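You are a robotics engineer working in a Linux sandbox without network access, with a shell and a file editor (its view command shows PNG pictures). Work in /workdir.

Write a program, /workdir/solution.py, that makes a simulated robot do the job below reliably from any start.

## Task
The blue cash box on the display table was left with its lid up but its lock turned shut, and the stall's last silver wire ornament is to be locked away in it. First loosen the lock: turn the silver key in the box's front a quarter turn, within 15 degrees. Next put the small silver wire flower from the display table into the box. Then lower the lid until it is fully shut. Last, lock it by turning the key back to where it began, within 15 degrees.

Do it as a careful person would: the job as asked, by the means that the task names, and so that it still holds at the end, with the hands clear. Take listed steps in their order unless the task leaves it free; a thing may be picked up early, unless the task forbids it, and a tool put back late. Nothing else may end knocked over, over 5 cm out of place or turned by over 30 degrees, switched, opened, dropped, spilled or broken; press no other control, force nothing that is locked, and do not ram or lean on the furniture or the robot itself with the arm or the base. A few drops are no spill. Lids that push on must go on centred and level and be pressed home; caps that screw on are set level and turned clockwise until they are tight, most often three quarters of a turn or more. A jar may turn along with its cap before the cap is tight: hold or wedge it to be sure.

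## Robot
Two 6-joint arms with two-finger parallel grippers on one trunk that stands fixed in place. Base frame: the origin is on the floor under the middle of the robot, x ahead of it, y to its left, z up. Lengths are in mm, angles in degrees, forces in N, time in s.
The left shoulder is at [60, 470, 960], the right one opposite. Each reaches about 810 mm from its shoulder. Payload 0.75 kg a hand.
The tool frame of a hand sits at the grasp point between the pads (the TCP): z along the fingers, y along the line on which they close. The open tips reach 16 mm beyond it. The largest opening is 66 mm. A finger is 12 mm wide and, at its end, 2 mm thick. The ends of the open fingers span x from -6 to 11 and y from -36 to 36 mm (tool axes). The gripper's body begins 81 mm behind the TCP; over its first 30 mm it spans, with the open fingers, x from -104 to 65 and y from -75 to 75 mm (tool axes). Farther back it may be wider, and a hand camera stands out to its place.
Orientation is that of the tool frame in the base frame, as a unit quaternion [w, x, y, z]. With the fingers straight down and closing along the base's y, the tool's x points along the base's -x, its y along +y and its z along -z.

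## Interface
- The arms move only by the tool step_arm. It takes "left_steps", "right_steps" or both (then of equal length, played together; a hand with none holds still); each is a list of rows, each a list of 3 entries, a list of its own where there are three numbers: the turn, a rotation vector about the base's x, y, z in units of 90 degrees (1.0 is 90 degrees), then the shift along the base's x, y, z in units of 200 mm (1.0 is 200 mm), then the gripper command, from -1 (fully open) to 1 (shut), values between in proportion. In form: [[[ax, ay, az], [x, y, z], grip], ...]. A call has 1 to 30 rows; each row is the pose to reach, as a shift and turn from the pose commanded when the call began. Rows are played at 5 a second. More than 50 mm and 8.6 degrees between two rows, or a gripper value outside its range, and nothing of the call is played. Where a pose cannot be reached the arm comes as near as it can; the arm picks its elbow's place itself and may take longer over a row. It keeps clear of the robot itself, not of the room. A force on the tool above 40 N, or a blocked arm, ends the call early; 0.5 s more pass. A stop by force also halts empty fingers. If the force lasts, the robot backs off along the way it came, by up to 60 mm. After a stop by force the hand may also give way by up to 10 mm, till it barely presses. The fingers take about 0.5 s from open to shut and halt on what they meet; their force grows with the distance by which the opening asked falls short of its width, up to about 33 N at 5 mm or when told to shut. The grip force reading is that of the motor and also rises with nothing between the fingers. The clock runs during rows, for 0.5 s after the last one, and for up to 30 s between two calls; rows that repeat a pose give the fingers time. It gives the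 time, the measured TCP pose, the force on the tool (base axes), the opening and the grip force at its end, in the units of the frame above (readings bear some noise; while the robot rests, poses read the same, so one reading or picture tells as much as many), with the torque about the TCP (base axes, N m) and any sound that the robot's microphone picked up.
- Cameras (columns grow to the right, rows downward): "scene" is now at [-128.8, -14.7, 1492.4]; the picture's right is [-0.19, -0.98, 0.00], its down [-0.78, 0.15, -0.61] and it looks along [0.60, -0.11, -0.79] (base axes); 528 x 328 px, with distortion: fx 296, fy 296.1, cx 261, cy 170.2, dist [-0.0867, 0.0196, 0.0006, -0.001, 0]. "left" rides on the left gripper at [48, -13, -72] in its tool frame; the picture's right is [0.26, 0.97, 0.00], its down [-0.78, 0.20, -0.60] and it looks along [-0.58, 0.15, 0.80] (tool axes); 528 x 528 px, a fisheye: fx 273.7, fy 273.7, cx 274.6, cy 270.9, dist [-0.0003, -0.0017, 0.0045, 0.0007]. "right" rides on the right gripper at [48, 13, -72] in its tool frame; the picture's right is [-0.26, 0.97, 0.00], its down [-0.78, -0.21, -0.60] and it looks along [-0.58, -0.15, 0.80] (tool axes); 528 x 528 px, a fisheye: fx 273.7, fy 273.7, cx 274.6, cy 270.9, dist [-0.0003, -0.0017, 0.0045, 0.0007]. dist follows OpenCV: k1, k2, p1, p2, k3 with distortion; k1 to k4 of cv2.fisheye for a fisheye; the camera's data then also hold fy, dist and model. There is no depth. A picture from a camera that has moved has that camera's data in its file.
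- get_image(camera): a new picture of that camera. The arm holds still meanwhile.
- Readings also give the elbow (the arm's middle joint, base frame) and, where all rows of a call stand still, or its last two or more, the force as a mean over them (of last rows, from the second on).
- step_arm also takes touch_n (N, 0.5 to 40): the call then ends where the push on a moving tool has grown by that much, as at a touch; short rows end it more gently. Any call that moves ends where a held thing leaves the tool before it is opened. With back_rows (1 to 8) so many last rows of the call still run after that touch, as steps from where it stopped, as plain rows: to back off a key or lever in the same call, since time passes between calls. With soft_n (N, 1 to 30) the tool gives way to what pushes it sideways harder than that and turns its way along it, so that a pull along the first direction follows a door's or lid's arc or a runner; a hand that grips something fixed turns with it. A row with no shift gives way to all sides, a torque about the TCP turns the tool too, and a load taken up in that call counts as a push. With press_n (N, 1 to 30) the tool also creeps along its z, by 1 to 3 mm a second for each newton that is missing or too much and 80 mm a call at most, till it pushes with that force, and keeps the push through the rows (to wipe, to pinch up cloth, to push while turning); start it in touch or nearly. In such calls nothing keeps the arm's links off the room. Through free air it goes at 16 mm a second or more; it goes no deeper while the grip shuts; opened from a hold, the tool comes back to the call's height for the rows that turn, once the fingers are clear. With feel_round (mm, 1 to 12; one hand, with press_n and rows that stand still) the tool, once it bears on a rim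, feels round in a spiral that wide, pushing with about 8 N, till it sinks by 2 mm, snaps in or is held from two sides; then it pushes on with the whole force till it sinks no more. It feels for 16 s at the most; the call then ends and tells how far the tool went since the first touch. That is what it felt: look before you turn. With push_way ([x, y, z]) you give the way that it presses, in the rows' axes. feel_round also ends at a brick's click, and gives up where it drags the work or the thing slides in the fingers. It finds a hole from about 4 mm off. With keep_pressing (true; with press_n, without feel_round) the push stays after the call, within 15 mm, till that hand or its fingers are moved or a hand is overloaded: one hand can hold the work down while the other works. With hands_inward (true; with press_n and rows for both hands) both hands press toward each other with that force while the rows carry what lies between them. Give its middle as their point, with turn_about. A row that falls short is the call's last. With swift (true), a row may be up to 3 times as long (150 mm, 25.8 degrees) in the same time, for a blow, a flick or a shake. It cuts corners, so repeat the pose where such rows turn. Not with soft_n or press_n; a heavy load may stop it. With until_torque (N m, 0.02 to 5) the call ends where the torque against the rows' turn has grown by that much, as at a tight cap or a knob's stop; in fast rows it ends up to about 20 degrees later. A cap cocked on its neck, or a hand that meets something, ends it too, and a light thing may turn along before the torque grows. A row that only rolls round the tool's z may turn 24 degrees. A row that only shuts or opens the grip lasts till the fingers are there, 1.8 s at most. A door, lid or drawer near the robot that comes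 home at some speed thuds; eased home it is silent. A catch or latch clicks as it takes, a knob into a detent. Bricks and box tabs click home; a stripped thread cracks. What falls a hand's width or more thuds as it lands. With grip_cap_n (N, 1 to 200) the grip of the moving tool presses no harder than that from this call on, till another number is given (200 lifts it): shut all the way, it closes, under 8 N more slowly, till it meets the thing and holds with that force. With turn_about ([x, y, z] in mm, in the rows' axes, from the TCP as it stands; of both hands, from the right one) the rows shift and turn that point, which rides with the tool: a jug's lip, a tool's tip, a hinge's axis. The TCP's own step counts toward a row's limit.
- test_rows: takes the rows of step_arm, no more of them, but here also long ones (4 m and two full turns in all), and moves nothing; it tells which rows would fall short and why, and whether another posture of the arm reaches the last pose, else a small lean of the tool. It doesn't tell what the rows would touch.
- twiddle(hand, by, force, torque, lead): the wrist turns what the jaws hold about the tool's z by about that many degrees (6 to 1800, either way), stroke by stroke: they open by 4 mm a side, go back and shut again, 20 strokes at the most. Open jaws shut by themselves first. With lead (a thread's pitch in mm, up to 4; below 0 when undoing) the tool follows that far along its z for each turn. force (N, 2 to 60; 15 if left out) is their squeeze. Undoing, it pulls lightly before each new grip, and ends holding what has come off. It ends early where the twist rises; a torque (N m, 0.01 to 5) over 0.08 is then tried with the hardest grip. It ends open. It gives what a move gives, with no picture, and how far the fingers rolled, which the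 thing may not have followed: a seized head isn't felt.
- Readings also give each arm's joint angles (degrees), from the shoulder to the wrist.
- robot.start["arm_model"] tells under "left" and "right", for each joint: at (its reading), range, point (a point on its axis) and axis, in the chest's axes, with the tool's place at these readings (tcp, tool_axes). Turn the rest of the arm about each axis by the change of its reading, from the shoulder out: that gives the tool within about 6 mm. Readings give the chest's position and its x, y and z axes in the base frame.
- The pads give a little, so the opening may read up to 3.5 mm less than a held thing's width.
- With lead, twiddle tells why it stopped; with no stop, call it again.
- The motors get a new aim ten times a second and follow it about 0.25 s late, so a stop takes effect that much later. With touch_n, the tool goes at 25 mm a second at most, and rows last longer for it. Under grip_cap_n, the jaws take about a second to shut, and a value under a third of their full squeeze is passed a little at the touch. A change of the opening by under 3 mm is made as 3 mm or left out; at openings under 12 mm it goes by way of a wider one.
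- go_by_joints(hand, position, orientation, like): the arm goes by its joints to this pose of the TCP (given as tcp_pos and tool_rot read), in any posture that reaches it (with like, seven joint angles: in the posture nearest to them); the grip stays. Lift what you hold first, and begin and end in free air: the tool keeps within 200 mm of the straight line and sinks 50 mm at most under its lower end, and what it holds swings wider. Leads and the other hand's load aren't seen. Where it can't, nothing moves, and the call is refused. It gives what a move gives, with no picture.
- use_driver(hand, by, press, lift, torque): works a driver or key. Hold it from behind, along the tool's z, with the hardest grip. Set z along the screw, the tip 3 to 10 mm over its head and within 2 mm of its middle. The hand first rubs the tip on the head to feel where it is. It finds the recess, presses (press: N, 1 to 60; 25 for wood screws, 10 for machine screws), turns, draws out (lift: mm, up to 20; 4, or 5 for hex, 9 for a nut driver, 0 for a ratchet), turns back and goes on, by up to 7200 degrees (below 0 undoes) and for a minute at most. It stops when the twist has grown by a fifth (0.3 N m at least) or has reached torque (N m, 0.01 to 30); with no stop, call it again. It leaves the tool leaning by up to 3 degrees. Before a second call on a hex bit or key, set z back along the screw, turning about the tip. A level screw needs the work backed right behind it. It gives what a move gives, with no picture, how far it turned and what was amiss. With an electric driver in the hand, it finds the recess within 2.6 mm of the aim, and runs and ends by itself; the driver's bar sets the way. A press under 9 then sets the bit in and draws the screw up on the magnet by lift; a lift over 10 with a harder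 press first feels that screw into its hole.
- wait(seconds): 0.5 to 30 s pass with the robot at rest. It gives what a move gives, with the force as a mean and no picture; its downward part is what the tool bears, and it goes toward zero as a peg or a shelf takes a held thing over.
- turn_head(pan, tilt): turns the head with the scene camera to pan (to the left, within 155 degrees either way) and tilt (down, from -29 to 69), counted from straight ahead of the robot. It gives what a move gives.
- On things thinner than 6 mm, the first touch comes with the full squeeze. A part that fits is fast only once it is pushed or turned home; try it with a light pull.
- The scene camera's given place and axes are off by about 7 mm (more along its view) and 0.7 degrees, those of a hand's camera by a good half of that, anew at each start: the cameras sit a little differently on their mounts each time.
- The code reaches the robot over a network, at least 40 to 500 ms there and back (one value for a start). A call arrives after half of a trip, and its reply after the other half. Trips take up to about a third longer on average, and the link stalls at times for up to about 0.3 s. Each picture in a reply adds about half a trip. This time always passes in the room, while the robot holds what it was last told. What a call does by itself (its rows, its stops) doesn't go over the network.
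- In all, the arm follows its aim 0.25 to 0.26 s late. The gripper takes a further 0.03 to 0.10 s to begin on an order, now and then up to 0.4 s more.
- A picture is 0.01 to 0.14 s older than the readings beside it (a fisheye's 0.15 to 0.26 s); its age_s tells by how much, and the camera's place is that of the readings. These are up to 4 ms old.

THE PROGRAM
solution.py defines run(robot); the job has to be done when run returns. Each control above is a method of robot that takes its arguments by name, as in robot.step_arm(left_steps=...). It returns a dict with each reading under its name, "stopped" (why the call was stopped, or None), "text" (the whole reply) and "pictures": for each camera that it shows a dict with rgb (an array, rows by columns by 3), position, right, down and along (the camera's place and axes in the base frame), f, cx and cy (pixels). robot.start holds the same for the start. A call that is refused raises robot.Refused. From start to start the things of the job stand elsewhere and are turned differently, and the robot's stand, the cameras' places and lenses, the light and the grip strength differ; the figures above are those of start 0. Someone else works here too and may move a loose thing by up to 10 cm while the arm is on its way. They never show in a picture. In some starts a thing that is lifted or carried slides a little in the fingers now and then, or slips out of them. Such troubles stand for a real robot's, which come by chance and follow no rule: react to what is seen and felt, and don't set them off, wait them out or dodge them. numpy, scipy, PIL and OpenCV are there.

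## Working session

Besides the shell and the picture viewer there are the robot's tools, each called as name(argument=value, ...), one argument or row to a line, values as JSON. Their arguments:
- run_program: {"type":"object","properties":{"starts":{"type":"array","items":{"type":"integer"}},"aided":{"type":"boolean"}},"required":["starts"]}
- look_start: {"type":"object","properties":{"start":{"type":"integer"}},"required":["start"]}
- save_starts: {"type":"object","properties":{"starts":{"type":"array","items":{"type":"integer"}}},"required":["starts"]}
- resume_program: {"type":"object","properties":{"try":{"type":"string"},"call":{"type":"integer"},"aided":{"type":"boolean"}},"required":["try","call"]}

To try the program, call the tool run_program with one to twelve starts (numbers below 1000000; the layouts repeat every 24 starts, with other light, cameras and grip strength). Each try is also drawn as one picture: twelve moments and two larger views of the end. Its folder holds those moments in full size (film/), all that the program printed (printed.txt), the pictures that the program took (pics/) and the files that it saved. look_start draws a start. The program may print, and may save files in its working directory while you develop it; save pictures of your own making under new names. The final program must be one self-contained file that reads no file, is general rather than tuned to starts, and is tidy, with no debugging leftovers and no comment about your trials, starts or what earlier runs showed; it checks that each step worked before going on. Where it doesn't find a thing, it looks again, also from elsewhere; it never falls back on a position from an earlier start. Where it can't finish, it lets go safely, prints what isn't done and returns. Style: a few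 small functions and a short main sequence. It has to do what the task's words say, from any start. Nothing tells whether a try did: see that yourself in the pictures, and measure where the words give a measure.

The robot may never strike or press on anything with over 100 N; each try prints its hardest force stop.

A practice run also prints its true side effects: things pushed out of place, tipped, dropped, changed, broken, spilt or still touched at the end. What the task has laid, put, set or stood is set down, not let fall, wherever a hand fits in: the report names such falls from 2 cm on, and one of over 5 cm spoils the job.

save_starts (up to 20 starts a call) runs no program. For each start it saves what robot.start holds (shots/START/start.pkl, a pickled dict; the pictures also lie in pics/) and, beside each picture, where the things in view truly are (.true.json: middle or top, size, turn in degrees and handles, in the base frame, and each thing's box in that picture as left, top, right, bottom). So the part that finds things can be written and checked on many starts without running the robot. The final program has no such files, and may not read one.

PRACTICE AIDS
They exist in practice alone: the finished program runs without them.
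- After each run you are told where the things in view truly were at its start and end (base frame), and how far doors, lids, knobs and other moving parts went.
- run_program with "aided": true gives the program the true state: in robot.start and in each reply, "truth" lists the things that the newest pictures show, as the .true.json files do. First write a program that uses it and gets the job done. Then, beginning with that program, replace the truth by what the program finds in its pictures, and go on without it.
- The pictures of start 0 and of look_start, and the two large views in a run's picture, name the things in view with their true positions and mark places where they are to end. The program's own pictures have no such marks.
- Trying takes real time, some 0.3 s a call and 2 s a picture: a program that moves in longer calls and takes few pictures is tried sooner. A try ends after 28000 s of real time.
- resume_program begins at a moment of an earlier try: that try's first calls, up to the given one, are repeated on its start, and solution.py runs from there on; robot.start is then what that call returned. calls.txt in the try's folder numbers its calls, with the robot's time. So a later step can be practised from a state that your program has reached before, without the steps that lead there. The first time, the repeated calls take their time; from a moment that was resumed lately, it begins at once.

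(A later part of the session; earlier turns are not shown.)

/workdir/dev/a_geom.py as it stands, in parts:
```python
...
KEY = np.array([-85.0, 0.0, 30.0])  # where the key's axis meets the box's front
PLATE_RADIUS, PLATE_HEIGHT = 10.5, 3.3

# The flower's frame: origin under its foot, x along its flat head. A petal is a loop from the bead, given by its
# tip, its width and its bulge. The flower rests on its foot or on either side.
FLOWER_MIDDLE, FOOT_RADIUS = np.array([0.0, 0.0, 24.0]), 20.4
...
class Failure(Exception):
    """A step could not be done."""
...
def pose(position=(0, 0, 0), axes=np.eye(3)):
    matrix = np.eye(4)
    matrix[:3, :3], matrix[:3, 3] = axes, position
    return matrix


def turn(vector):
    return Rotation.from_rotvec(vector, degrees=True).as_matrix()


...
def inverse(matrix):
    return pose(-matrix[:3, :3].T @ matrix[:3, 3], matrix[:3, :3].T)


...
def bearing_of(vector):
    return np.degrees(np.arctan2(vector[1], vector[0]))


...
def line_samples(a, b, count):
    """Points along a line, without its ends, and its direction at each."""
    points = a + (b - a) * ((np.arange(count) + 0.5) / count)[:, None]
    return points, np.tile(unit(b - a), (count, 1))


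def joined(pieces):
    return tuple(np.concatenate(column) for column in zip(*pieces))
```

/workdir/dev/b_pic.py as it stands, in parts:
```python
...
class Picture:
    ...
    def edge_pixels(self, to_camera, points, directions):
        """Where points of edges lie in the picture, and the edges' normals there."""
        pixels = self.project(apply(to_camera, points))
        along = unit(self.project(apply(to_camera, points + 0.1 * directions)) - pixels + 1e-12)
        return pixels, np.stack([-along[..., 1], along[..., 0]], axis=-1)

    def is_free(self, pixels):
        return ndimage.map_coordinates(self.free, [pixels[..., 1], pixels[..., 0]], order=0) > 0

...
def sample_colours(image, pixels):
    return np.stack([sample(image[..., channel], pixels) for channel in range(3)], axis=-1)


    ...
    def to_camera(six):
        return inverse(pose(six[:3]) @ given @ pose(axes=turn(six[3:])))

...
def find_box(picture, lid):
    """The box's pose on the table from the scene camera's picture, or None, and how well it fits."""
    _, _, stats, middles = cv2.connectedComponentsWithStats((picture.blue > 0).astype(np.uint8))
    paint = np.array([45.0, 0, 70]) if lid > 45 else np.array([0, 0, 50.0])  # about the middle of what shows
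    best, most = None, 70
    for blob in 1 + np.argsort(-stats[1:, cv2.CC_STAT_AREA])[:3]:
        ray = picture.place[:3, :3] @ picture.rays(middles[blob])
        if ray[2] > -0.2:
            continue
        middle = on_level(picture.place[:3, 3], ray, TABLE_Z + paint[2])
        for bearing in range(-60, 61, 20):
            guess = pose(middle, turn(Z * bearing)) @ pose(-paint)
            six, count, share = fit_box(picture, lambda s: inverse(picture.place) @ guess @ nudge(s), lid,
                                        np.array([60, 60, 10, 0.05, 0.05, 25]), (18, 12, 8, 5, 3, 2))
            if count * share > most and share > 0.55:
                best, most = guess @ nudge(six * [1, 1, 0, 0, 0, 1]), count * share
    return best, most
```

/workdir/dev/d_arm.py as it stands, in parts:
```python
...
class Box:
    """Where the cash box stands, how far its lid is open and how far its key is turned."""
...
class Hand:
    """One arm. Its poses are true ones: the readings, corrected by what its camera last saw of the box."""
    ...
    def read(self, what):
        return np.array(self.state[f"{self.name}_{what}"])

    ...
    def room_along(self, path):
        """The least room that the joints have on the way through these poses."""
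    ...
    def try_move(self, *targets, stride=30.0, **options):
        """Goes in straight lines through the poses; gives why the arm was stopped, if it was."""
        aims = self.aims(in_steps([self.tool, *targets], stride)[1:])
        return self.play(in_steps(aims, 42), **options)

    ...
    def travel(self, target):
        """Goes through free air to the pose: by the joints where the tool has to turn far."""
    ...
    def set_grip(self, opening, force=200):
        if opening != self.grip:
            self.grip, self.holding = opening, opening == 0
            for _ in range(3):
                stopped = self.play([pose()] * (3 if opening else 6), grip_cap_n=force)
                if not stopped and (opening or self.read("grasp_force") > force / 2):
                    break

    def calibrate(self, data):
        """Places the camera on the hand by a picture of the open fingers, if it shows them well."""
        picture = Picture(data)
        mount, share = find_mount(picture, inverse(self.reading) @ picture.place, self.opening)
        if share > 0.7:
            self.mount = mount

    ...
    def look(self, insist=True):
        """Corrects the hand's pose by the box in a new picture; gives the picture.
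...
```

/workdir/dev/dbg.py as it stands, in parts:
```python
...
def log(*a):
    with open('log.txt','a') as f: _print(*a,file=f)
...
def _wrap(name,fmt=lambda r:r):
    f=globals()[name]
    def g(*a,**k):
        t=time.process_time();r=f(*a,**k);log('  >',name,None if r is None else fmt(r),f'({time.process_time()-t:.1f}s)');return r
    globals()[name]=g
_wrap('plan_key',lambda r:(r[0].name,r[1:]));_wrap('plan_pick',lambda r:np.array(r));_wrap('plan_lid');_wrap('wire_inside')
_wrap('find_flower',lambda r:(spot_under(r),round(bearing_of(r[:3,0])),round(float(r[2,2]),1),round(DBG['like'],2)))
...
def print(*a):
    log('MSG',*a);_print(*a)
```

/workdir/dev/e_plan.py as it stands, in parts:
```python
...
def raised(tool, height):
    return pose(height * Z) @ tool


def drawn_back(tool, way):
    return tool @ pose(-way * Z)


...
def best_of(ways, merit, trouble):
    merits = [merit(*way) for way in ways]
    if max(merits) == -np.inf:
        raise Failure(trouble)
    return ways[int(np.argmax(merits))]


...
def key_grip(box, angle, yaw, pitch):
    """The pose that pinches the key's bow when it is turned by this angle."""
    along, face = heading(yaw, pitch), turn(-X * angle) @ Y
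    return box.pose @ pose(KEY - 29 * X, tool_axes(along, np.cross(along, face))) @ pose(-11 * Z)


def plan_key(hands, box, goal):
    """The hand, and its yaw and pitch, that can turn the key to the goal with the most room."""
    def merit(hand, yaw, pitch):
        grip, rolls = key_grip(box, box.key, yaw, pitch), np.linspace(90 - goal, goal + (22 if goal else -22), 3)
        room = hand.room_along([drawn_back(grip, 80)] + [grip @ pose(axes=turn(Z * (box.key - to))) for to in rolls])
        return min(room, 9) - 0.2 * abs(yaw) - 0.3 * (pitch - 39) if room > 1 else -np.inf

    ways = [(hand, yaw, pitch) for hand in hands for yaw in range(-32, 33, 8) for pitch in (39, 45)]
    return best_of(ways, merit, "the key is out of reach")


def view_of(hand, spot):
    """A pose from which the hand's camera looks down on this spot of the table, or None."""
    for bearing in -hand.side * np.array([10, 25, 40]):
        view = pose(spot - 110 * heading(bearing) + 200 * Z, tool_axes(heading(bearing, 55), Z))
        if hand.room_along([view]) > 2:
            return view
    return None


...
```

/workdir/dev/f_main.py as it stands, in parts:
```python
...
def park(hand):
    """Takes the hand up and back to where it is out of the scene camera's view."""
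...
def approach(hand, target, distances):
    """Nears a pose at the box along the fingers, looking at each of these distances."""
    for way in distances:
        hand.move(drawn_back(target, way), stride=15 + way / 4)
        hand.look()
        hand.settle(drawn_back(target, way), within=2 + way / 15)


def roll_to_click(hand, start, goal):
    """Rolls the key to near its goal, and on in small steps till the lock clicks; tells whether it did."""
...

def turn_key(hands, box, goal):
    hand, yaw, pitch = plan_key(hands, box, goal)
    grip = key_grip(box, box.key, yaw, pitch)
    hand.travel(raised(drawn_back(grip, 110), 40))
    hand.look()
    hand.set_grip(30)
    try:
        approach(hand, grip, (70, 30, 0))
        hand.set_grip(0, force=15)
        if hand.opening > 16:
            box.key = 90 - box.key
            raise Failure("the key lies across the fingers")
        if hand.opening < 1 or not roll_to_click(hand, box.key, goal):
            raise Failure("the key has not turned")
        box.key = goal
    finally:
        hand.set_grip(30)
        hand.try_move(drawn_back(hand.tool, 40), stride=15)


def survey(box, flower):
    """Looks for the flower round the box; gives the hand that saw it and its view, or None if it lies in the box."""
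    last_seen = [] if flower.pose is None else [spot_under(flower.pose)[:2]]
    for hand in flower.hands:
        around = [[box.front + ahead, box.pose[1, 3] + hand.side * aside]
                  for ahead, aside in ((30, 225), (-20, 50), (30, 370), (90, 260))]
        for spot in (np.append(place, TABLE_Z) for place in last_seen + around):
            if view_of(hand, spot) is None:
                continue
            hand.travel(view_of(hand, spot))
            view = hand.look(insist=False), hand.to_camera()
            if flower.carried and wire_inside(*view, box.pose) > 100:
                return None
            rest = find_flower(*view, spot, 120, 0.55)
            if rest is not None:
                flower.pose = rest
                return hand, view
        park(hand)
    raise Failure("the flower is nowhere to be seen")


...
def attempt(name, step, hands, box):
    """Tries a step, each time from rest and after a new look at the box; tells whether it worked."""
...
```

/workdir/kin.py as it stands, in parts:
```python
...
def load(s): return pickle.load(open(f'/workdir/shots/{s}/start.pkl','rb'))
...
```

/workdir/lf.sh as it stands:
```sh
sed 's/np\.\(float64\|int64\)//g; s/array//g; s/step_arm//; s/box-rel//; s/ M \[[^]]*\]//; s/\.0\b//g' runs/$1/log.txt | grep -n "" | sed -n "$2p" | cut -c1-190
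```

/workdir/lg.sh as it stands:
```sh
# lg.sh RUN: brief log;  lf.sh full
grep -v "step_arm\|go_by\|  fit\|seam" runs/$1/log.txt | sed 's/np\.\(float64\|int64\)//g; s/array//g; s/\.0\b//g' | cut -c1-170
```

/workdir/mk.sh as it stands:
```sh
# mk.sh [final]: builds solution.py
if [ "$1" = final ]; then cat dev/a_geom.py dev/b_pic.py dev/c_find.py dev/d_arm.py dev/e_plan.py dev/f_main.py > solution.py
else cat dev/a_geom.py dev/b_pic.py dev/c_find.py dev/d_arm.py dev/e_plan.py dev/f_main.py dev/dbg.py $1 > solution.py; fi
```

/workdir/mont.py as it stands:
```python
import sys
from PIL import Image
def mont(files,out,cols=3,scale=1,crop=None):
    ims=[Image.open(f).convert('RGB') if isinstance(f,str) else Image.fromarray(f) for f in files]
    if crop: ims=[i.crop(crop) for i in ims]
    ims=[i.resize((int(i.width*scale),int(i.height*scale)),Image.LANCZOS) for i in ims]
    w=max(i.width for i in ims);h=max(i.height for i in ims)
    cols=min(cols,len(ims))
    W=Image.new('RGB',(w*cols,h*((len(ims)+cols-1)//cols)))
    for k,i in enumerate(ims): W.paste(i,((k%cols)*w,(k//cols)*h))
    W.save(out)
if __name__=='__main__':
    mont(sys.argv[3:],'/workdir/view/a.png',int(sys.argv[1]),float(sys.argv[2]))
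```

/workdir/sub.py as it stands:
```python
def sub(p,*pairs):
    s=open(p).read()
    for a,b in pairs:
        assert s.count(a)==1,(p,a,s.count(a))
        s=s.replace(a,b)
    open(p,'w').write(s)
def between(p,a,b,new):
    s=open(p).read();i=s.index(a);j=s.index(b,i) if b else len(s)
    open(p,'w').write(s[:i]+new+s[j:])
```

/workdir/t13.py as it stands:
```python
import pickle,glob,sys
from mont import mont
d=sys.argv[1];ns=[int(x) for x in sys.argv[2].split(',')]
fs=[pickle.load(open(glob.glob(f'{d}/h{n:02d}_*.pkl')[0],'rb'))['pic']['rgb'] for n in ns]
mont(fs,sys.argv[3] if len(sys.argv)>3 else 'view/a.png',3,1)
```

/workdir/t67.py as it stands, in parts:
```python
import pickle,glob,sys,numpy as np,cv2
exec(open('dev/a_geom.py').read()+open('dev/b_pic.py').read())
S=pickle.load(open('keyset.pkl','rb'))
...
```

```bash
cd /workdir && cp -r dev dev_v3 && cat sub.py && python3 - <<'E'
from sub import *
sub('dev/a_geom.py',("PLATE_RADIUS, PLATE_HEIGHT = 10.5, 3.3\n","PLATE_RADIUS, PLATE_HEIGHT = 10.5, 3.3\nBOW = np.array([[-13.0, 0, -11], [-35, 0, -11], [-35, 0, 11], [-13, 0, 11]])  # the corners of the upright key's bow\nBOW_THICKNESS = 2.4\n"))
sub('dev/b_pic.py',("    return best, most\n",'''    return best, most


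def key_angle(picture, to_camera):
    """The angle at which the edges of the key's bow fit the picture best."""
    points, directions = joined([line_samples(a + y * Y, b + y * Y, 10) for a, b in zip(BOW, np.roll(BOW, 1, axis=0))
                                 for y in (-BOW_THICKNESS / 2, BOW_THICKNESS / 2)])
    light, shifts = np.log(picture.smooth + 20), np.mgrid[-3:4, -3:4].reshape(2, -1).T

    def fit(angle):
        pixels, normals = picture.edge_pixels(to_camera @ pose(KEY, turn(-X * angle)), points, directions)
        pixels = pixels + shifts[:, None]
        step = np.linalg.norm(sample_colours(light, pixels + normals) - sample_colours(light, pixels - normals), axis=2)
        return (np.minimum(step, 0.15) * picture.is_free(pixels)).mean(axis=1).max()

    return max(range(-6, 97, 3), key=fit)
'''))
between('dev/e_plan.py','def plan_key(','def view_of(','''def plan_key(hands, box, goal):
    """The hand, and its pose at the key, with which it has the most room to turn the key to the goal."""
    def merit(hand, flip, yaw, pitch):
        grip = key_grip(box, box.key + flip, yaw, pitch)
        rolls = box.key - np.linspace(90 - goal, goal + (22 if goal else -22), 3)
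        room = hand.room_along([drawn_back(grip, 80)] + [grip @ pose(axes=turn(Z * roll)) for roll in rolls])
        hindrance = max(yaw, 0) if goal == 0 else 0  # from the right, the squeeze holds the level key to its stop
        awkward = 0.2 * abs(yaw) + 0.3 * (pitch - 39 + hindrance) + flip / 60
        return min(room, 9) - awkward if room > 1 else -np.inf

    ways = [(hand, flip, yaw, pitch) for hand in hands for flip in ((0, 180) if box.key > 80 else (0,))
            for yaw in range(-32, 33, 8) for pitch in (39, 45)]
    hand, flip, yaw, pitch = best_of(ways, merit, "the key is out of reach")
    return hand, key_grip(box, box.key + flip, yaw, pitch)


''')
between('dev/f_main.py','def turn_key(','def survey(','''def turn_key(hands, box, goal):
    hand, grip = plan_key(hands, box, goal)
    hand.travel(raised(drawn_back(grip, 110), 40))
    hand.look()
    hand.set_grip(30)
    try:
        approach(hand, grip, (70, 30, 0))
        hand.set_grip(0, force=15)
        clicked = 1 < hand.opening < 16 and roll_to_click(hand, box.key, goal)
    finally:
        hand.set_grip(30)
        hand.try_move(drawn_back(hand.tool, 40), stride=15)
    seen = key_angle(hand.look(insist=False), hand.to_camera() @ box.pose)
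    box.key = goal if abs(seen - goal) < (30 if clicked else 8) else seen
    if box.key != goal:
        raise Failure("the key has not turned all the way")


''')
sub('dev/dbg.py',("_wrap('plan_key',lambda r:(r[0].name,r[1:]));","_wrap('plan_key',lambda r:(r[0].name,round(bearing_of(r[1][:3,2])),round(np.degrees(np.arcsin(-r[1][2,2]))),r[1][:3,0]));_wrap('key_angle');"))
E
cat > t65.py <<'E'
for f in ('a_geom','b_pic','c_find','d_arm','e_plan','tl'): exec(open(f'/workdir/dev/{f}.py').read())
from kin import load
class R: pass
r=R();r.start=load(110%24)
box=Box(r);L,Rr=Hand(r,'left',box),Hand(r,'right',box);box.key=90
for b in (15,25,35,45):
    print('bearing',b)
    for x in range(580,721,20):
        s=''
        for y in range(-20,161,30):
            box.pose=pose([x,y,740],turn(Z*b))
            try: h,g=plan_key([L,Rr],box,0);g=inverse(box.pose)@g;s+=f' {h.name[0]}{round(bearing_of(g[:3,2])):4d}/{round(np.degrees(np.arcsin(-g[2,2])))}{"F" if g[1,0]<0 else " "}'
            except Failure: s+='     -    '
        print(x,s)
E
time python3 t65.py
```

```text
def sub(p,*pairs):
    s=open(p).read()
    for a,b in pairs:
        assert s.count(a)==1,(p,a,s.count(a))
        s=s.replace(a,b)
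    open(p,'w').write(s)
def between(p,a,b,new):
    s=open(p).read();i=s.index(a);j=s.index(b,i) if b else len(s)
    open(p,'w').write(s[:i]+new+s[j:])
bearing 15
580  r   0/39  r   0/39  r   0/39  l   0/39  l   0/39  l   0/39  l   0/39 
600  r   0/39  r   0/39  l  -8/39  l   0/39  l   0/39  l   0/39  l   0/39 
620  r   0/39  r   0/39  r   0/39F l   0/39  l   0/39  l   0/39  l   0/39 
640  r   0/39  r   0/39F r   0/39F l  -8/39  l   0/39  l   0/39  l   0/39 
660  r   0/39  r   0/39F r   0/39F l  -8/39  l   0/39  l   0/39  l   0/39 
680  r   0/39F r   0/39F r   0/39F l -16/39  l  -8/39  l   0/39  l   0/39 
700  r  -8/39F r   0/39F l -32/39  l -24/39  l  -8/39  l   0/39  l   0/39 
720  r   0/39F r   0/39F l -32/39  l -24/39  l -16/39  l  -8/39  l   0/39 
bearing 25
580  r  -8/39  r  -8/39  r  -8/39  r   0/39  l   0/39  l   0/39  l   0/39 
600  r  -8/39  r  -8/39  r  -8/39  l -16/39  l  -8/39  l   0/39  l   0/39 
620  r  -8/39  r  -8/39  r   0/39  r  -8/39F l  -8/39  l   0/39  l   0/39 
640  r -16/39  r  -8/39  r  -8/39F r  -8/39F l -16/39  l  -8/39  l   0/39 
660  r -16/39  r   0/39  r  -8/39F r   0/39F l -16/39  l  -8/39  l   0/39 
680  r  -8/39  r -16/39F r  -8/39F r   0/39F l -24/39  l -16/39  l  -8/39 
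700  r -16/39F r -16/39F r  -8/39F r   0/39F l -32/39  l -24/39  l  -8/39 
720  r -16/39F r  -8/39F r   0/39F     -     l -32/39  l -24/39  l -16/39 
bearing 35
580  r -16/39  r -16/39  r -16/39  r -16/39  l -24/39  l  -8/39  l   0/39 
600  r -24/39  r -24/39  r -16/39  r  -8/39  l -24/39  l -16/39  l  -8/39 
620  r -24/39  r -24/39  r -16/39  r -16/39F r -16/39F l -16/39  l  -8/39 
640  r -24/39  r -24/39  r  -8/39  r -16/39F l -32/39  l -24/39  l -16/39 
660  r -24/39  r -16/39  r -24/39F r -16/39F r  -8/39F l -24/39  l -16/39 
680  r -24/39  r -24/39F r -24/39F r -16/39F r  -8/39F l -32/39  l -24/39 
700  r -24/39F r -24/39F r -16/39F r  -8/39F     -     l -32/39  l -32/39 
720  r -24/39F r -24/39F r -16/39F r  -8/39F     -     l -32/39  l -32/39 
bearing 45
580  r   0/39  r -32/39  r -32/39  r -24/39  r -16/39  l -32/39  l -16/39 
600  r   0/39  r -32/39  r -32/39  r -24/39  r -24/39F l -32/39  l -24/39 
620  r   0/39  r -32/39  r -32/39  r -32/39F r -24/39F l -32/39  l -24/39 
640  r   0/39  r -32/39  r -32/39F r -32/39F r -24/39F r -16/39F l -32/39 
660  r   8/39  r  16/39  r -32/39F r -32/39F r -16/45F r   0/45F l -32/39 
680  r  16/39  r  16/39  r -32/39F r  16/39  r   0/45F     -     l -32/39 
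700  r   8/39  r  16/39  r   8/45  r   8/39      -         -         -    
720  r   8/39  r   0/45  r   8/39  r -16/39F     -         -         -    
real	1m12.204s
user	1m12.232s
sys	0m0.064s
```

```bash
cd /workdir && python3 - <<'E'
from sub import *
sub('dev/e_plan.py',("awkward = 0.2 * abs(yaw) + 0.3 * (pitch - 39 + hindrance) + flip / 60","awkward = np.interp(abs(yaw), [0, 32, 48], [0, 6.5, 24]) + 0.3 * (pitch - 39 + hindrance) + flip / 60"),
("for yaw in range(-32, 33, 8) for pitch in (39, 45)]","for yaw in range(-48, 33, 8) for pitch in (39, 45)]"))
E
cat > dev/hk2.py <<'E'
# hooks: only the key, with odd grips
_bo=best_of
FORCE=[None]
def best_of(ways,merit,trouble):
    if FORCE[0] and trouble.startswith('the key'):
        w=[x for x in ways if FORCE[0](*x) and merit(*x)>-np.inf]
        if w: ways=w
    r=_bo(ways,merit,trouble);log('MSG way',r[0].name,r[1:]);return r
def run(robot):
    box = Box(robot)
    hands = left, right = Hand(robot, "left", box), Hand(robot, "right", box)
    for hand in hands: hand.calibrate(robot.start["pictures"][hand.name])
    for goal,f in ((90,lambda h,f,y,p:y<=-40),(0,lambda h,f,y,p:f and h.side<0),(90,lambda h,f,y,p:y>=24),(0,lambda h,f,y,p:y<=-40 and not f)):
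        FORCE[0]=f
        if not attempt(f'key {goal}',lambda:turn_key(hands,box,goal),hands,box): break
    for hand in hands: park(hand)
E
sh mk.sh dev/hk2.py; grep -h "locate" runs/01[6-9]*/log.txt | head -0; for d in runs/01[89]*; do echo $d $(grep -m1 locate $d/log.txt); done
```

```text
runs/018_start109 locate True (array([577.1, 143.8, 740. ]), np.float64(19.8)) 105.0
runs/018_start110 locate True (array([596.4, 93.5, 740. ]), np.float64(20.3)) 105.0
runs/018_start111 locate True (array([594.9, 76.2, 740. ]), np.float64(18.4)) 105.0
runs/018_start112 locate True (array([559.4, 163.8, 740. ]), np.float64(12.6)) 105.0
runs/018_start114 locate True (array([586.9, 93.3, 740. ]), np.float64(19.1)) 105.0
runs/018_start116 locate False False 105.0
runs/018_start43 locate True (array([573.8, 143.1, 740. ]), np.float64(23.9)) 105.0
runs/018_start53 locate True (array([581.2, 155.9, 740. ]), np.float64(21.2)) 105.0
runs/018_start54 locate True (array([599.6, 69.3, 740. ]), np.float64(14.7)) 105.0
runs/018_start57 locate True (array([602.8, 108.4, 740. ]), np.float64(18.9)) 105.0
runs/018_start60 locate True (array([607.8, 118. , 740. ]), np.float64(32.8)) 105.0
runs/018_start71 locate True (array([654.8, 92.2, 740. ]), np.float64(32.6)) 105.0
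runs/019_start109 locate True (array([589.6, 147.6, 740. ]), np.float64(19.9)) 105.0
runs/019_start114 locate True (array([592.5, 94.1, 740. ]), np.float64(19.1)) 105.0
runs/019_start116 locate True (array([603.8, 135.7, 740. ]), np.float64(29.2)) 105.0
runs/019_start121 locate True (array([568.4, 123.4, 740. ]), np.float64(8.9)) 105.0
runs/019_start122 locate True (array([579.3, 99.6, 740. ]), np.float64(20.4)) 105.0
runs/019_start123 locate True (array([573.8, 64.1, 740. ]), np.float64(24.1)) 105.0
runs/019_start124 locate True (array([594.4, 75.8, 740. ]), np.float64(11.0)) 105.0
runs/019_start128 locate True (array([592. , 94.8, 740. ]), np.float64(20.1)) 105.0
runs/019_start129 locate True (array([603.4, 103. , 740. ]), np.float64(18.7)) 105.0
runs/019_start43 locate True (array([576.9, 144.1, 740. ]), np.float64(23.9)) 105.0
runs/019_start53 locate True (array([593.3, 160.5, 740. ]), np.float64(21.0)) 105.0
runs/019_start57 locate True (array([603.6, 108.7, 740. ]), np.float64(18.9)) 105.0
```

run_program(
  starts=[60,71,123,54,110,116],
  aided=true,
)

```text
start 60: the program ran to its end; ended at 260 s after 209 calls; force stops 0; side effects: none; picture: runs/021_start60/film.png
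truly, at the start (base frame, mm): cash box key middle [518.0, 63.0, 774.0], turned to 0.0 degrees (shut 0.0, open 90.0); wire flower middle [527.0, -147.0, 762.0], turned 132.0 degrees; cash box middle [593.0, 110.0, 768.0], turned -56.0 degrees; cash box lid middle [700.0, 182.0, 874.0], turned to 105.0 degrees (shut 0.0, open 105.0); potted pink roses middle [538.0, -250.0, 814.0], turned -90.0 degrees
truly, at the end (base frame, mm): cash box key middle [516.0, 92.0, 774.0], turned to 0.0 degrees (shut 0.0, open 90.0); wire flower middle [527.0, -147.0, 762.0], turned 132.0 degrees; cash box middle [597.0, 129.0, 768.0], turned -64.0 degrees; cash box lid middle [713.0, 186.0, 874.0], turned to 105.0 degrees (shut 0.0, open 105.0); potted pink roses middle [538.0, -250.0, 814.0], turned -90.0 degrees; black loop flower middle [563.0, -513.0, 836.0], turned -89.0 degrees; contact card bundle middle [561.0, -389.0, 773.0], turned -104.0 degrees; picture sign middle [614.0, -402.0, 826.0], turned -104.0 degrees; potted scarlet roses middle [585.0, 409.0, 813.0], turned -90.0 degrees; business card stand middle [561.0, -389.0, 760.0], turned -104.0 degrees
truly, parts that move: cash box key turns from 0 (shut) to 90 (open) degrees: 0 at the start, 0 to 90 on the way, 0 at the end; cash box lid turns from 0 (shut) to 105 (open) degrees: 105 at the start, 105 to 105 on the way, 105 at the end
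key 90: the box has been moved
key 90: the key has not turned all the way
key 0: the key has not turned all the way
key 0: the key has not turned all the way

start 71: the program ran to its end; ended at 279 s after 197 calls; force stops 1, the hardest at 42 N; side effects: pot pink broken; cash box was pushed out of place; picture: runs/021_start71/film.png
truly, at the start (base frame, mm): cash box key middle [566.0, 51.0, 774.0], turned to 0.0 degrees (shut 0.0, open 90.0); wire flower middle [609.0, -102.0, 762.0], turned -111.0 degrees; cash box middle [641.0, 98.0, 768.0], turned -57.0 degrees; cash box lid middle [749.0, 168.0, 874.0], turned to 105.0 degrees (shut 0.0, open 105.0)
truly, at the end (base frame, mm): cash box key middle [641.0, -7.0, 774.0], turned to 0.0 degrees (shut 0.0, open 90.0); wire flower middle [619.0, -110.0, 762.0], turned -97.0 degrees; cash box middle [708.0, 52.0, 768.0], turned -47.0 degrees; cash box lid middle [801.0, 140.0, 874.0], turned to 105.0 degrees (shut 0.0, open 105.0); black loop flower middle [614.0, -513.0, 836.0], turned -89.0 degrees; contact card bundle middle [612.0, -389.0, 773.0], turned -104.0 degrees; picture sign middle [664.0, -402.0, 826.0], turned -104.0 degrees
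truly, parts that move: cash box key turns from 0 (shut) to 90 (open) degrees: 0 at the start, 0 to 90 on the way, 0 at the end; cash box lid turns from 0 (shut) to 105 (open) degrees: 105 at the start, 105 to 105 on the way, 105 at the end
key 0: the box has been moved
key 90: the right hand was stopped (stopped in row 1 (right hand): the force on the tool passed its limit at 42 N (the readings are from after the stop); the commanded pose is now the measured one)
key 90: the right hand was stopped (stopped in row 1 (right hand): the arm was blocked (hand on something outside); the commanded pose is now the measured one)
key 90: the right hand was stopped (stopped in row 1 (right hand): the arm was blocked (hand on something outside); the commanded pose is now the measured one)
key 90: the right hand was stopped (stopped in row 1 (right hand): the arm was blocked (hand on something outside); the commanded pose is now the measured one)
key 0: the key has not turned all the way

start 123: the program ran to its end; ended at 134 s after 95 calls; force stops 0; side effects: none; picture: runs/021_start123/film.png
truly, at the start (base frame, mm): cash box key middle [500.0, 27.0, 774.0], turned to 0.0 degrees (shut 0.0, open 90.0); wire flower middle [533.0, -164.0, 762.0], turned 12.0 degrees; cash box middle [582.0, 60.0, 768.0], turned -66.0 degrees; cash box lid middle [700.0, 112.0, 874.0], turned to 105.0 degrees (shut 0.0, open 105.0)
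truly, at the end (base frame, mm): cash box key middle [509.0, 28.0, 774.0], turned to 0.9 degrees (shut 0.0, open 90.0); wire flower middle [533.0, -164.0, 762.0], turned 12.0 degrees; cash box middle [591.0, 63.0, 768.0], turned -66.0 degrees; cash box lid middle [708.0, 116.0, 874.0], turned to 105.0 degrees (shut 0.0, open 105.0); potted pink roses middle [538.0, -350.0, 814.0], turned -90.0 degrees; potted scarlet roses middle [585.0, 309.0, 813.0], turned -90.0 degrees; contact card bundle middle [562.0, -489.0, 773.0], turned -104.0 degrees; picture sign middle [614.0, -502.0, 826.0], turned -104.0 degrees; business card stand middle [562.0, -489.0, 760.0], turned -104.0 degrees; big colourful bouquet middle [721.0, 448.0, 1005.0], turned -90.0 degrees
truly, parts that move: cash box key turns from 0 (shut) to 90 (open) degrees: 0 at the start, 0 to 90 on the way, 0.9 at the end; cash box lid turns from 0 (shut) to 105 (open) degrees: 105 at the start, 105 to 105 on the way, 105 at the end

start 54: the program ran to its end; ended at 168 s after 119 calls; force stops 0; side effects: none; picture: runs/021_start54/film.png
truly, at the start (base frame, mm): wire flower middle [594.0, -158.0, 762.0], turned 78.0 degrees; cash box middle [578.0, 87.0, 768.0], turned -75.0 degrees; cash box lid middle [702.0, 121.0, 874.0], turned to 105.0 degrees (shut 0.0, open 105.0); potted pink roses middle [538.0, -250.0, 814.0], turned -90.0 degrees
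truly, at the end (base frame, mm): cash box key middle [546.0, -6.0, 774.0], turned to 0.8 degrees (shut 0.0, open 90.0); wire flower middle [594.0, -158.0, 762.0], turned 78.0 degrees; cash box middle [628.0, 28.0, 768.0], turned -66.0 degrees; cash box lid middle [745.0, 81.0, 874.0], turned to 105.0 degrees (shut 0.0, open 105.0); potted pink roses middle [538.0, -250.0, 814.0], turned -90.0 degrees; black loop flower middle [563.0, -513.0, 836.0], turned -89.0 degrees; contact card bundle middle [561.0, -389.0, 773.0], turned -104.0 degrees; picture sign middle [614.0, -402.0, 826.0], turned -104.0 degrees; potted scarlet roses middle [585.0, 409.0, 813.0], turned -90.0 degrees; business card stand middle [561.0, -389.0, 760.0], turned -104.0 degrees
truly, parts that move: cash box lid turns from 0 (shut) to 105 (open) degrees: 105 at the start, 105 to 105 on the way, 105 at the end; cash box key turns from 0 (shut) to 90 (open) degrees: 0 at the start, 0 to 90 on the way, 0.8 at the end
key 90: the box has been moved

start 110: the program ran to its end; ended at 139 s after 97 calls; force stops 0; side effects: none; picture: runs/021_start110/film.png
truly, at the start (base frame, mm): cash box key middle [502.0, 67.0, 774.0], turned to 0.0 degrees (shut 0.0, open 90.0); wire flower middle [564.0, -121.0, 762.0], turned 132.0 degrees; cash box middle [586.0, 95.0, 768.0], turned -70.0 degrees; cash box lid middle [707.0, 139.0, 874.0], turned to 105.0 degrees (shut 0.0, open 105.0); potted scarlet roses middle [585.0, 409.0, 813.0], turned -90.0 degrees; potted pink roses middle [538.0, -250.0, 814.0], turned -90.0 degrees; green flower card middle [775.0, 289.0, 1019.0], turned -90.0 degrees; pink flower card middle [799.0, 231.0, 1107.0], turned -90.0 degrees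; purple flower card middle [775.0, 289.0, 1220.0], turned -90.0 degrees
truly, at the end (base frame, mm): cash box key middle [505.0, 71.0, 774.0], turned to 0.7 degrees (shut 0.0, open 90.0); wire flower middle [564.0, -121.0, 762.0], turned 132.0 degrees; cash box middle [590.0, 98.0, 768.0], turned -71.0 degrees; cash box lid middle [712.0, 140.0, 874.0], turned to 105.0 degrees (shut 0.0, open 105.0); potted pink roses middle [538.0, -250.0, 814.0], turned -90.0 degrees; black loop flower middle [564.0, -513.0, 836.0], turned -89.0 degrees; contact card bundle middle [562.0, -389.0, 773.0], turned -104.0 degrees; picture sign middle [614.0, -402.0, 826.0], turned -104.0 degrees; potted scarlet roses middle [585.0, 409.0, 813.0], turned -90.0 degrees; business card stand middle [562.0, -389.0, 760.0], turned -104.0 degrees
truly, parts that move: cash box key turns from 0 (shut) to 90 (open) degrees: 0 at the start, 0 to 90 on the way, 0.7 at the end; cash box lid turns from 0 (shut) to 105 (open) degrees: 105 at the start, 105 to 105 on the way, 105 at the end

start 116: the program ran to its end; ended at 176 s after 129 calls; force stops 0; side effects: none; picture: runs/021_start116/film.png
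truly, at the start (base frame, mm): cash box key middle [508.0, 86.0, 774.0], turned to 0.0 degrees (shut 0.0, open 90.0); wire flower middle [539.0, -134.0, 762.0], turned 61.0 degrees; cash box middle [586.0, 128.0, 768.0], turned -60.0 degrees; cash box lid middle [698.0, 192.0, 874.0], turned to 105.0 degrees (shut 0.0, open 105.0); potted pink roses middle [538.0, -250.0, 814.0], turned -90.0 degrees
truly, at the end (base frame, mm): cash box key middle [511.0, 105.0, 774.0], turned to 1.0 degrees (shut 0.0, open 90.0); wire flower middle [539.0, -134.0, 762.0], turned 61.0 degrees; cash box middle [592.0, 142.0, 768.0], turned -64.0 degrees; cash box lid middle [708.0, 198.0, 874.0], turned to 105.0 degrees (shut 0.0, open 105.0); potted pink roses middle [538.0, -250.0, 814.0], turned -90.0 degrees; black loop flower middle [563.0, -513.0, 836.0], turned -89.0 degrees; contact card bundle middle [561.0, -389.0, 773.0], turned -104.0 degrees; picture sign middle [614.0, -402.0, 826.0], turned -104.0 degrees; potted scarlet roses middle [585.0, 409.0, 813.0], turned -90.0 degrees; business card stand middle [561.0, -389.0, 760.0], turned -104.0 degrees
truly, parts that move: cash box key turns from 0 (shut) to 90 (open) degrees: 0 at the start, 0 to 90 on the way, 1 at the end; cash box lid turns from 0 (shut) to 105 (open) degrees: 105 at the start, 105 to 105 on the way, 105 at the end
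key 90: the box has been moved
```

```bash
cd /workdir && for s in 60 71 123 54 110 116; do echo == $s; sh lg.sh 021_start$s | grep -v "photo\|has_moved\|plan_key" | sed "s/'flower.*'sh box'/box/; s/'ox lid.*//" | awk '/TRUTH/{t=$0;next} /key_angle/{print $0, t; next} {print}' | cut -c1-150; done
```

```text
== 60
  locate [593.8 115.5 740. ] 33 105 (1.6s)
MSG way left (0, -40, 39)
  > key_angle 90 (0.0s)     TRUTH {'ox key': [90], box: [[593, 110, 768], -56, 0], 
  locate [593.8 115.2 740. ] 33.2 105 (1.6s)
MSG way right (180, -8, 39)
  > key_angle 3 (0.0s)     TRUTH {'ox key': [0.2], box: [[594, 112, 768], -57, 0], 
  locate [595.3 116.4 740. ] 32.6 105 (1.6s)
MSG way right (0, 32, 39)
MSG key 90: the box has been moved
  locate [593.8 127.2 740. ] 28 105 (1.4s)
MSG way right (0, 32, 45)
  > key_angle 0 (0.0s)     TRUTH {'ox key': [0], box: [[588, 135, 768], -66, 0], 
MSG key 90: the key has not turned all the way
  locate [589.4 140.1 740. ] 23.6 105 (1.7s)
MSG way left (0, 0, 39)
  > key_angle 87 (0.0s)     TRUTH {'ox key': [89.8], box: [[587, 136, 768], -66, 0], 
  locate [589.2 140.4 740. ] 23.7 105 (1.5s)
MSG way left (0, -40, 39)
  > key_angle 27 (0.0s)     TRUTH {'ox key': [28.9], box: [[593, 133, 768], -65, 0], 
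MSG key 0: the key has not turned all the way
  locate [594.3 137.9 740. ] 25.3 105 (1.2s)
MSG way left (0, -40, 39)
  > key_angle 24 (0.0s)     TRUTH {'ox key': [33.2], box: [[595, 131, 768], -64, 0], 
MSG key 0: the key has not turned all the way
  locate [594.2 135.9 740. ] 25.7 105 (1.3s)
MSG way left (0, -40, 39)
  > key_angle -3 (0.0s)     TRUTH {'ox key': [0], box: [[597, 129, 768], -64, 0], 
== 71
  locate [646.3  90.8 740. ] 32.7 105 (1.3s)
MSG way left (0, -40, 39)
  > key_angle 90 (0.0s)     TRUTH {'ox key': [89.9], box: [[642, 97, 768], -57, 0], 
  locate [647.   90.8 740. ] 32.9 105 (1.6s)
MSG way right (180, -8, 39)
MSG key 0: the box has been moved
  locate [688.4  27.1 740. ] 41.5 105 (1.5s)
MSG way right (180, -32, 39)
  > key_angle -3 (0.0s)     TRUTH {'ox key': [0], box: [[695, 41, 768], -47, 0], 
  locate [700.5  33.6 740. ] 42.6 105 (1.3s)
MSG way right (0, 24, 39)
MSG key 90: the right hand was stopped (stopped in row 1 (right hand): the force on the tool passed its limit at 42 N (the readings are from after the
  locate [700.1  33.4 740. ] 42.7 105 (1.5s)
MSG way right (0, 24, 39)
MSG key 90: the right hand was stopped (stopped in row 1 (right hand): the arm was blocked (hand on something outside); the commanded pose is now the 
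  locate [700.5  33.6 740. ] 42.6 105 (1.5s)
MSG way right (0, 24, 39)
MSG key 90: the right hand was stopped (stopped in row 1 (right hand): the arm was blocked (hand on something outside); the commanded pose is now the 
  locate [700.5  33.6 740. ] 42.7 105 (1.4s)
MSG way right (0, 24, 39)
MSG key 90: the right hand was stopped (stopped in row 1 (right hand): the arm was blocked (hand on something outside); the commanded pose is now the 
  locate [700.7  33.5 740. ] 42.7 105 (1.5s)
MSG way right (0, 24, 39)
  > key_angle 90 (0.0s)     TRUTH {'ox key': [90], box: [[696, 42, 768], -47, 0], 
  locate [701.3  34.3 740. ] 43 105 (1.2s)
MSG way right (0, 16, 39)
  > key_angle 57 (0.0s)     TRUTH {'ox key': [59.6], box: [[704, 50, 768], -48, 0], 
MSG key 0: the key has not turned all the way
  locate [709.3  42.5 740. ] 42.2 105 (1.1s)
MSG way right (0, 8, 39)
  > key_angle 0 (0.0s)     TRUTH {'ox key': [0], box: [[708, 52, 768], -47, 0], 
== 123
  locate [574.7  64.2 740. ] 24.1 105 (1.7s)
MSG way left (0, -40, 39)
  > key_angle 87 (0.0s)     TRUTH {'ox key': [90], box: [[588, 62, 768], -66, 0], 
  locate [579.7  65.4 740. ] 25 105 (1.6s)
MSG way right (180, -8, 39)
  > key_angle 3 (0.0s)     TRUTH {'ox key': [1.2], box: [[589, 63, 768], -66, 0], 
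  locate [581.9  66.9 740. ] 24.4 105 (1.5s)
MSG way left (0, -16, 39)
  > key_angle 87 (0.0s)     TRUTH {'ox key': [89.1], box: [[589, 64, 768], -66, 0], 
  locate [582.5  67.7 740. ] 24.2 105 (1.4s)
MSG way left (0, -40, 39)
  > key_angle -3 (0.0s)     TRUTH {'ox key': [0.9], box: [[591, 63, 768], -66, 0], 
== 54
  locate [598.5  69.2 740. ] 14.9 105 (1.6s)
MSG way left (0, -40, 39)
MSG key 90: the box has been moved
  locate [638.1   0.9 740. ] 26.1 105 (1.4s)
MSG way left (0, -40, 39)
  > key_angle 87 (0.0s)     TRUTH {'ox key': [90], box: [[619, 19, 768], -63, 0], 
  locate [638.3  -0.3 740. ] 26.6 105 (1.5s)
MSG way right (180, -16, 39)
  > key_angle 3 (0.0s)     TRUTH {'ox key': [0], box: [[623, 23, 768], -65, 0], 
  locate [643.   4. 740.] 25.2 105 (1.3s)
MSG way right (0, 32, 39)
  > key_angle 90 (0.0s)     TRUTH {'ox key': [89.9], box: [[625, 30, 768], -66, 0], 
  locate [645.9  10.5 740. ] 23.3 105 (1.4s)
MSG way left (0, -40, 39)
  > key_angle -3 (0.0s)     TRUTH {'ox key': [0.8], box: [[628, 28, 768], -66, 0], 
== 110
  locate [595.6  93.4 740. ] 20.2 105 (1.3s)
MSG way left (0, -40, 39)
  > key_angle 87 (0.0s)     TRUTH {'ox key': [89.8], box: [[585, 96, 768], -70, 0], 
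  locate [594.7  93.7 740. ] 20.1 105 (1.5s)
MSG way right (180, 0, 39)
  > key_angle 0 (0.0s)     TRUTH {'ox key': [0], box: [[588, 99, 768], -72, 0], 
  locate [598.   96.5 740. ] 18.8 105 (1.3s)
MSG way left (0, 0, 39)
  > key_angle 87 (0.0s)     TRUTH {'ox key': [90], box: [[588, 99, 768], -72, 0], 
  locate [597.8  96.9 740. ] 18.7 105 (1.4s)
MSG way left (0, -40, 39)
  > key_angle 0 (0.0s)     TRUTH {'ox key': [0.7], box: [[590, 98, 768], -71, 0], 
== 116
  locate [603.2 135.5 740. ] 29.1 105 (1.6s)
MSG way left (0, -40, 39)
  > key_angle 90 (0.0s)     TRUTH {'ox key': [90], box: [[591, 128, 768], -59, 0], 
  locate [608.1 135.6 740. ] 30.1 105 (1.5s)
MSG way right (180, 0, 39)
  > key_angle 3 (0.0s)     TRUTH {'ox key': [1], box: [[591, 129, 768], -60, 0], 
  locate [608.5 136.2 740. ] 29.8 105 (1.6s)
MSG way right (0, 32, 45)
MSG key 90: the box has been moved
  locate [609.1 148.5 740. ] 25.4 105 (1.3s)
MSG way left (0, 0, 39)
  > key_angle 87 (0.0s)     TRUTH {'ox key': [89.8], box: [[592, 142, 768], -64, 0], 
  locate [607.7 148.7 740. ] 25.3 105 (1.5s)
MSG way left (0, -40, 39)
  > key_angle 12 (0.0s)     TRUTH {'ox key': [1], box: [[592, 142, 768], -64, 0], 
```

```bash
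cd /workdir && n=$(grep -n "way right (0, 32, 39)" runs/021_start60/log.txt | head -1 | cut -d: -f1); sh lf.sh 021_start60 $n,$((n+50)) | sed "s/'flower.*'sh box'/box/; s/'ox lid.*//"
```

```text
84:MSG way right (0, 32, 39)
85:  > plan_key ('right', 65, 39, ([0.6, 0.4, 0.7])) (0.1s)
86:  [68.2] r go_by_joints   [-198.5  -51.6  138.8] q [ 42.  31.  96.  74.  18. 113.] w 66 0 F [-8. -9.  5.]  
87:  photo 11
88:    TRUTH {'ox key': [0.2], box: [[594, 112, 768], -57, 0], 
89:    fit [ 1.8 -7.   3.3  1.4 -0.5 -1.7] 139 0.9
90:    fit [ 1.8 -7.1  3.3  1.4 -0.5 -1.7] 140 0.9
91:  [69.6] r  {'grip_cap_n': 200}  [-196.6  -43.7  139.4] q [ 42.  31.  96.  73.  18. 114.] w 30 0 F [-11.  -9.   4.]  
92:  [70.7] r    [-169.6  -33.9   79.2] q [43. 42. 89. 90. 15. 98.] w 30 0.1 F [-10. -11.   7.]  
93:  photo 12
94:    TRUTH {'ox key': [0.2], box: [[594, 112, 768], -57, 0], 
95:    fit [ 3.1  0.3 -2.  -0.3  0.2  0.9] 121 0.88
96:    fit [ 3.1  0.4 -2.  -0.3  0.1  0.9] 119 0.86
97:  [72.1] r    [-143.1  -16.8   54.7] q [ 45.  50.  80.  86.  14. 104.] w 30 0 F [ -9. -11.   8.]  
98:  photo 13
99:    TRUTH {'ox key': [0.2], box: [[594, 112, 768], -57, 0], 
100:    fit [ 0.9 -0.4 -6.5 -2.9 -0.5 -0.5] 92 0.72
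101:    fit [ 1.4 -1.1 -8.5 -3.6 -0.6 -0.7] 91 0.71
102:  [73.1] r    [-140.6  -17.2   55.6] q [ 44.  52.  78.  89.  17. 100.] w 30 0 F [-11.  -9.   9.]  
103:  [74] r    [-121.4   -6.2   34.7] q [ 44.  58.  69.  83.  17. 107.] w 30 0 F [-11. -11.   9.]  
104:  photo 14
105:    TRUTH {'ox key': [0.2], box: [[594, 112, 768], -57, 0], 
106:    fit [ 1.7  1.6 -4.2 -0.7 -0.1 -0.3] 84 0.71
107:    fit [ 1.9  1.5 -4.6 -0.8 -0.1 -0.4] 86 0.72
108:  [75] r    [-122.2   -3.1   37.1] q [ 45.  59.  68.  82.  18. 109.] w 30 0 F [ -9. -11.  10.]  
109:  [77.4] r  {'grip_cap_n': 15}  [-121.8   -4.6   35.1] q [ 44.  59.  68.  81.  18. 110.] w 13.2 14.6 F [-7. -9.  7.]  
110:  [82.5] r  {'until_torque': 0.4}  [-121.6   -7.4   32.3] q [44. 60. 66. 74. 21. 50.] w 0 25.7 F [-4. -4.  0.] stopped in row 11 (right hand): the held thing left the tool; the commanded
111:  [83.5] r  {'until_torque': 0.4}  [-121.6   -7.1   32.7] q [44. 60. 66. 74. 22. 42.] w 0 26 F [-8. -6.  2.]  
112:  [84.6] r  {'until_torque': 0.4}  [-120.5   -8.4   34.8] q [43. 60. 65. 74. 22. 34.] w 0 25.8 F [-12. -11.   6.]  
113:  [85.6] r  {'until_torque': 0.4}  [-120.1   -8.7   35.5] q [43. 60. 65. 74. 22. 26.] w 0 26 F [-10.  -8.   6.]  
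114:  [86.5] r  {'until_torque': 0.4}  [-119.9   -8.7   36.6] q [43. 60. 65. 74. 23. 18.] w 0 26.4 F [-11. -11.   6.]  
115:  [87.6] r  {'until_torque': 0.4}  [-119.1   -9.1   37.7] q [43. 60. 65. 75. 23. 10.] w 0 26.1 F [-12. -11.   6.]  
116:  [88.6] r  {'until_torque': 0.4}  [-119.2   -8.8   38.9] q [43. 60. 65. 75. 24.  1.] w 0 26 F [-6. -5.  4.]  
117:  [90.2] r  {'grip_cap_n': 200}  [-119.3   -9.5   38.3] q [43. 60. 65. 75. 24.  1.] w 30 0.1 F [2. 0. 0.]  
118:  [91.4] r    [-142.3  -26.9   65.7] q [41. 52. 76. 82. 24. -7.] w 30 0 F [ 13.  13. -12.]  
119:  photo 15
120:    TRUTH {'ox key': [0], box: [[591, 123, 768], -61, 0], 
121:    fit [-15.4 -14.6   6.9  -2.1   6.   -2.3] 137 0.88
122:    fit [-15.4 -14.6   6.9  -2.1   6.   -2.3] 138 0.89
123:  has_moved True
124:MSG key 90: the box has been moved
125:  [94.6] r    [-212.9   21.   179.8] q [49. 30. 94. 71. 20.  8.] w 30 0.1 F [12. 12. -6.]  
126:  [96.7] r go_by_joints   [-486.7 -179.5  302.6] q [ 38. -14. 108.   0.  87.  38.] w 30 0 F [11.  9.  3.]  
127:  [98.7] r  {'grip_cap_n': 200}  [-486.5 -180.1  302.7] q [ 38. -14. 108.   0.  87.  38.] w 66 0 F [0. 1. 0.]  
128:  locate [593.8 127.2 740. ] 28 105 (1.4s)
129:MSG way right (0, 32, 45)
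130:  > plan_key ('right', 60, 45, ([0.7, 0.4, 0.6])) (0.0s)
131:  [103.7] r go_by_joints   [-192.1  -47.8  145.8] q [ 47.  32.  88.  30.  19. 166.] w 66 0 F [-12. -12.   3.]  
132:  photo 16
133:    TRUTH {'ox key': [0], box: [[591, 123, 768], -61, 0], 
134:    fit [ 1.9 -2.3  3.5  0.  -0.7 -1.3] 140 0.92
```

```bash
cd /workdir && for s in 60 71 123 54 110 116; do grep -B4 "key_angle" runs/021_start$s/log.txt | grep -v "TRUTH\|--" | tr '\n' ' ' | sed 's/photo/\nphoto/g' | sed -n 3p; done; python3 t13.py runs/021_start60 7,8,9,10 view/a.png
```

```text
photo 10     fit [ 1.2 -2.9  5.1 -0.4 -0.3 -0.1] 113 0.75     fit [ 1.1 -1.7  5.2 -0.1 -0.2 -0.1] 115 0.76   > key_angle 3 (0.0s)     fit [ -8.7 -12.9  12.   -2.5   3.7  -2.9] 83 0.66     fit [-17.4 -14.8  11.5  -2.5   6.9  -2.9] 106 0.82   has_moved False   > key_angle 0 (0.0s)   
photo 12     fit [ 10.2  -1.4 -10.2   0.4  -0.5   1.1] 120 0.79     fit [ 10.3  -1.3 -10.2   0.4  -0.5   1.2] 120 0.79   > key_angle -3 (0.0s)   
photo 10     fit [ 1.3 -0.4 -1.1  0.1 -0.  -0.1] 121 0.8     fit [ 1.3 -0.4 -1.1  0.1 -0.  -0.1] 120 0.79   > key_angle 3 (0.0s)   
photo 13     fit [ 2.6 -5.4 -2.  -0.7  0.  -0.4] 122 0.85     fit [ 2.6 -5.4 -2.  -0.7  0.  -0.4] 122 0.85   > key_angle 3 (0.0s)   
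photo 10     fit [ 2.9 -2.6  0.2 -1.5 -0.7 -0.6] 143 0.82     fit [ 2.9 -2.7  0.2 -1.5 -0.7 -0.6] 145 0.83   > key_angle 0 (0.0s)   
photo 10     fit [ 1.5  0.9  1.   0.2 -0.3  0.1] 128 0.8     fit [ 1.5  1.   1.   0.3 -0.3  0.1] 128 0.8   > key_angle 3 (0.0s)   
```

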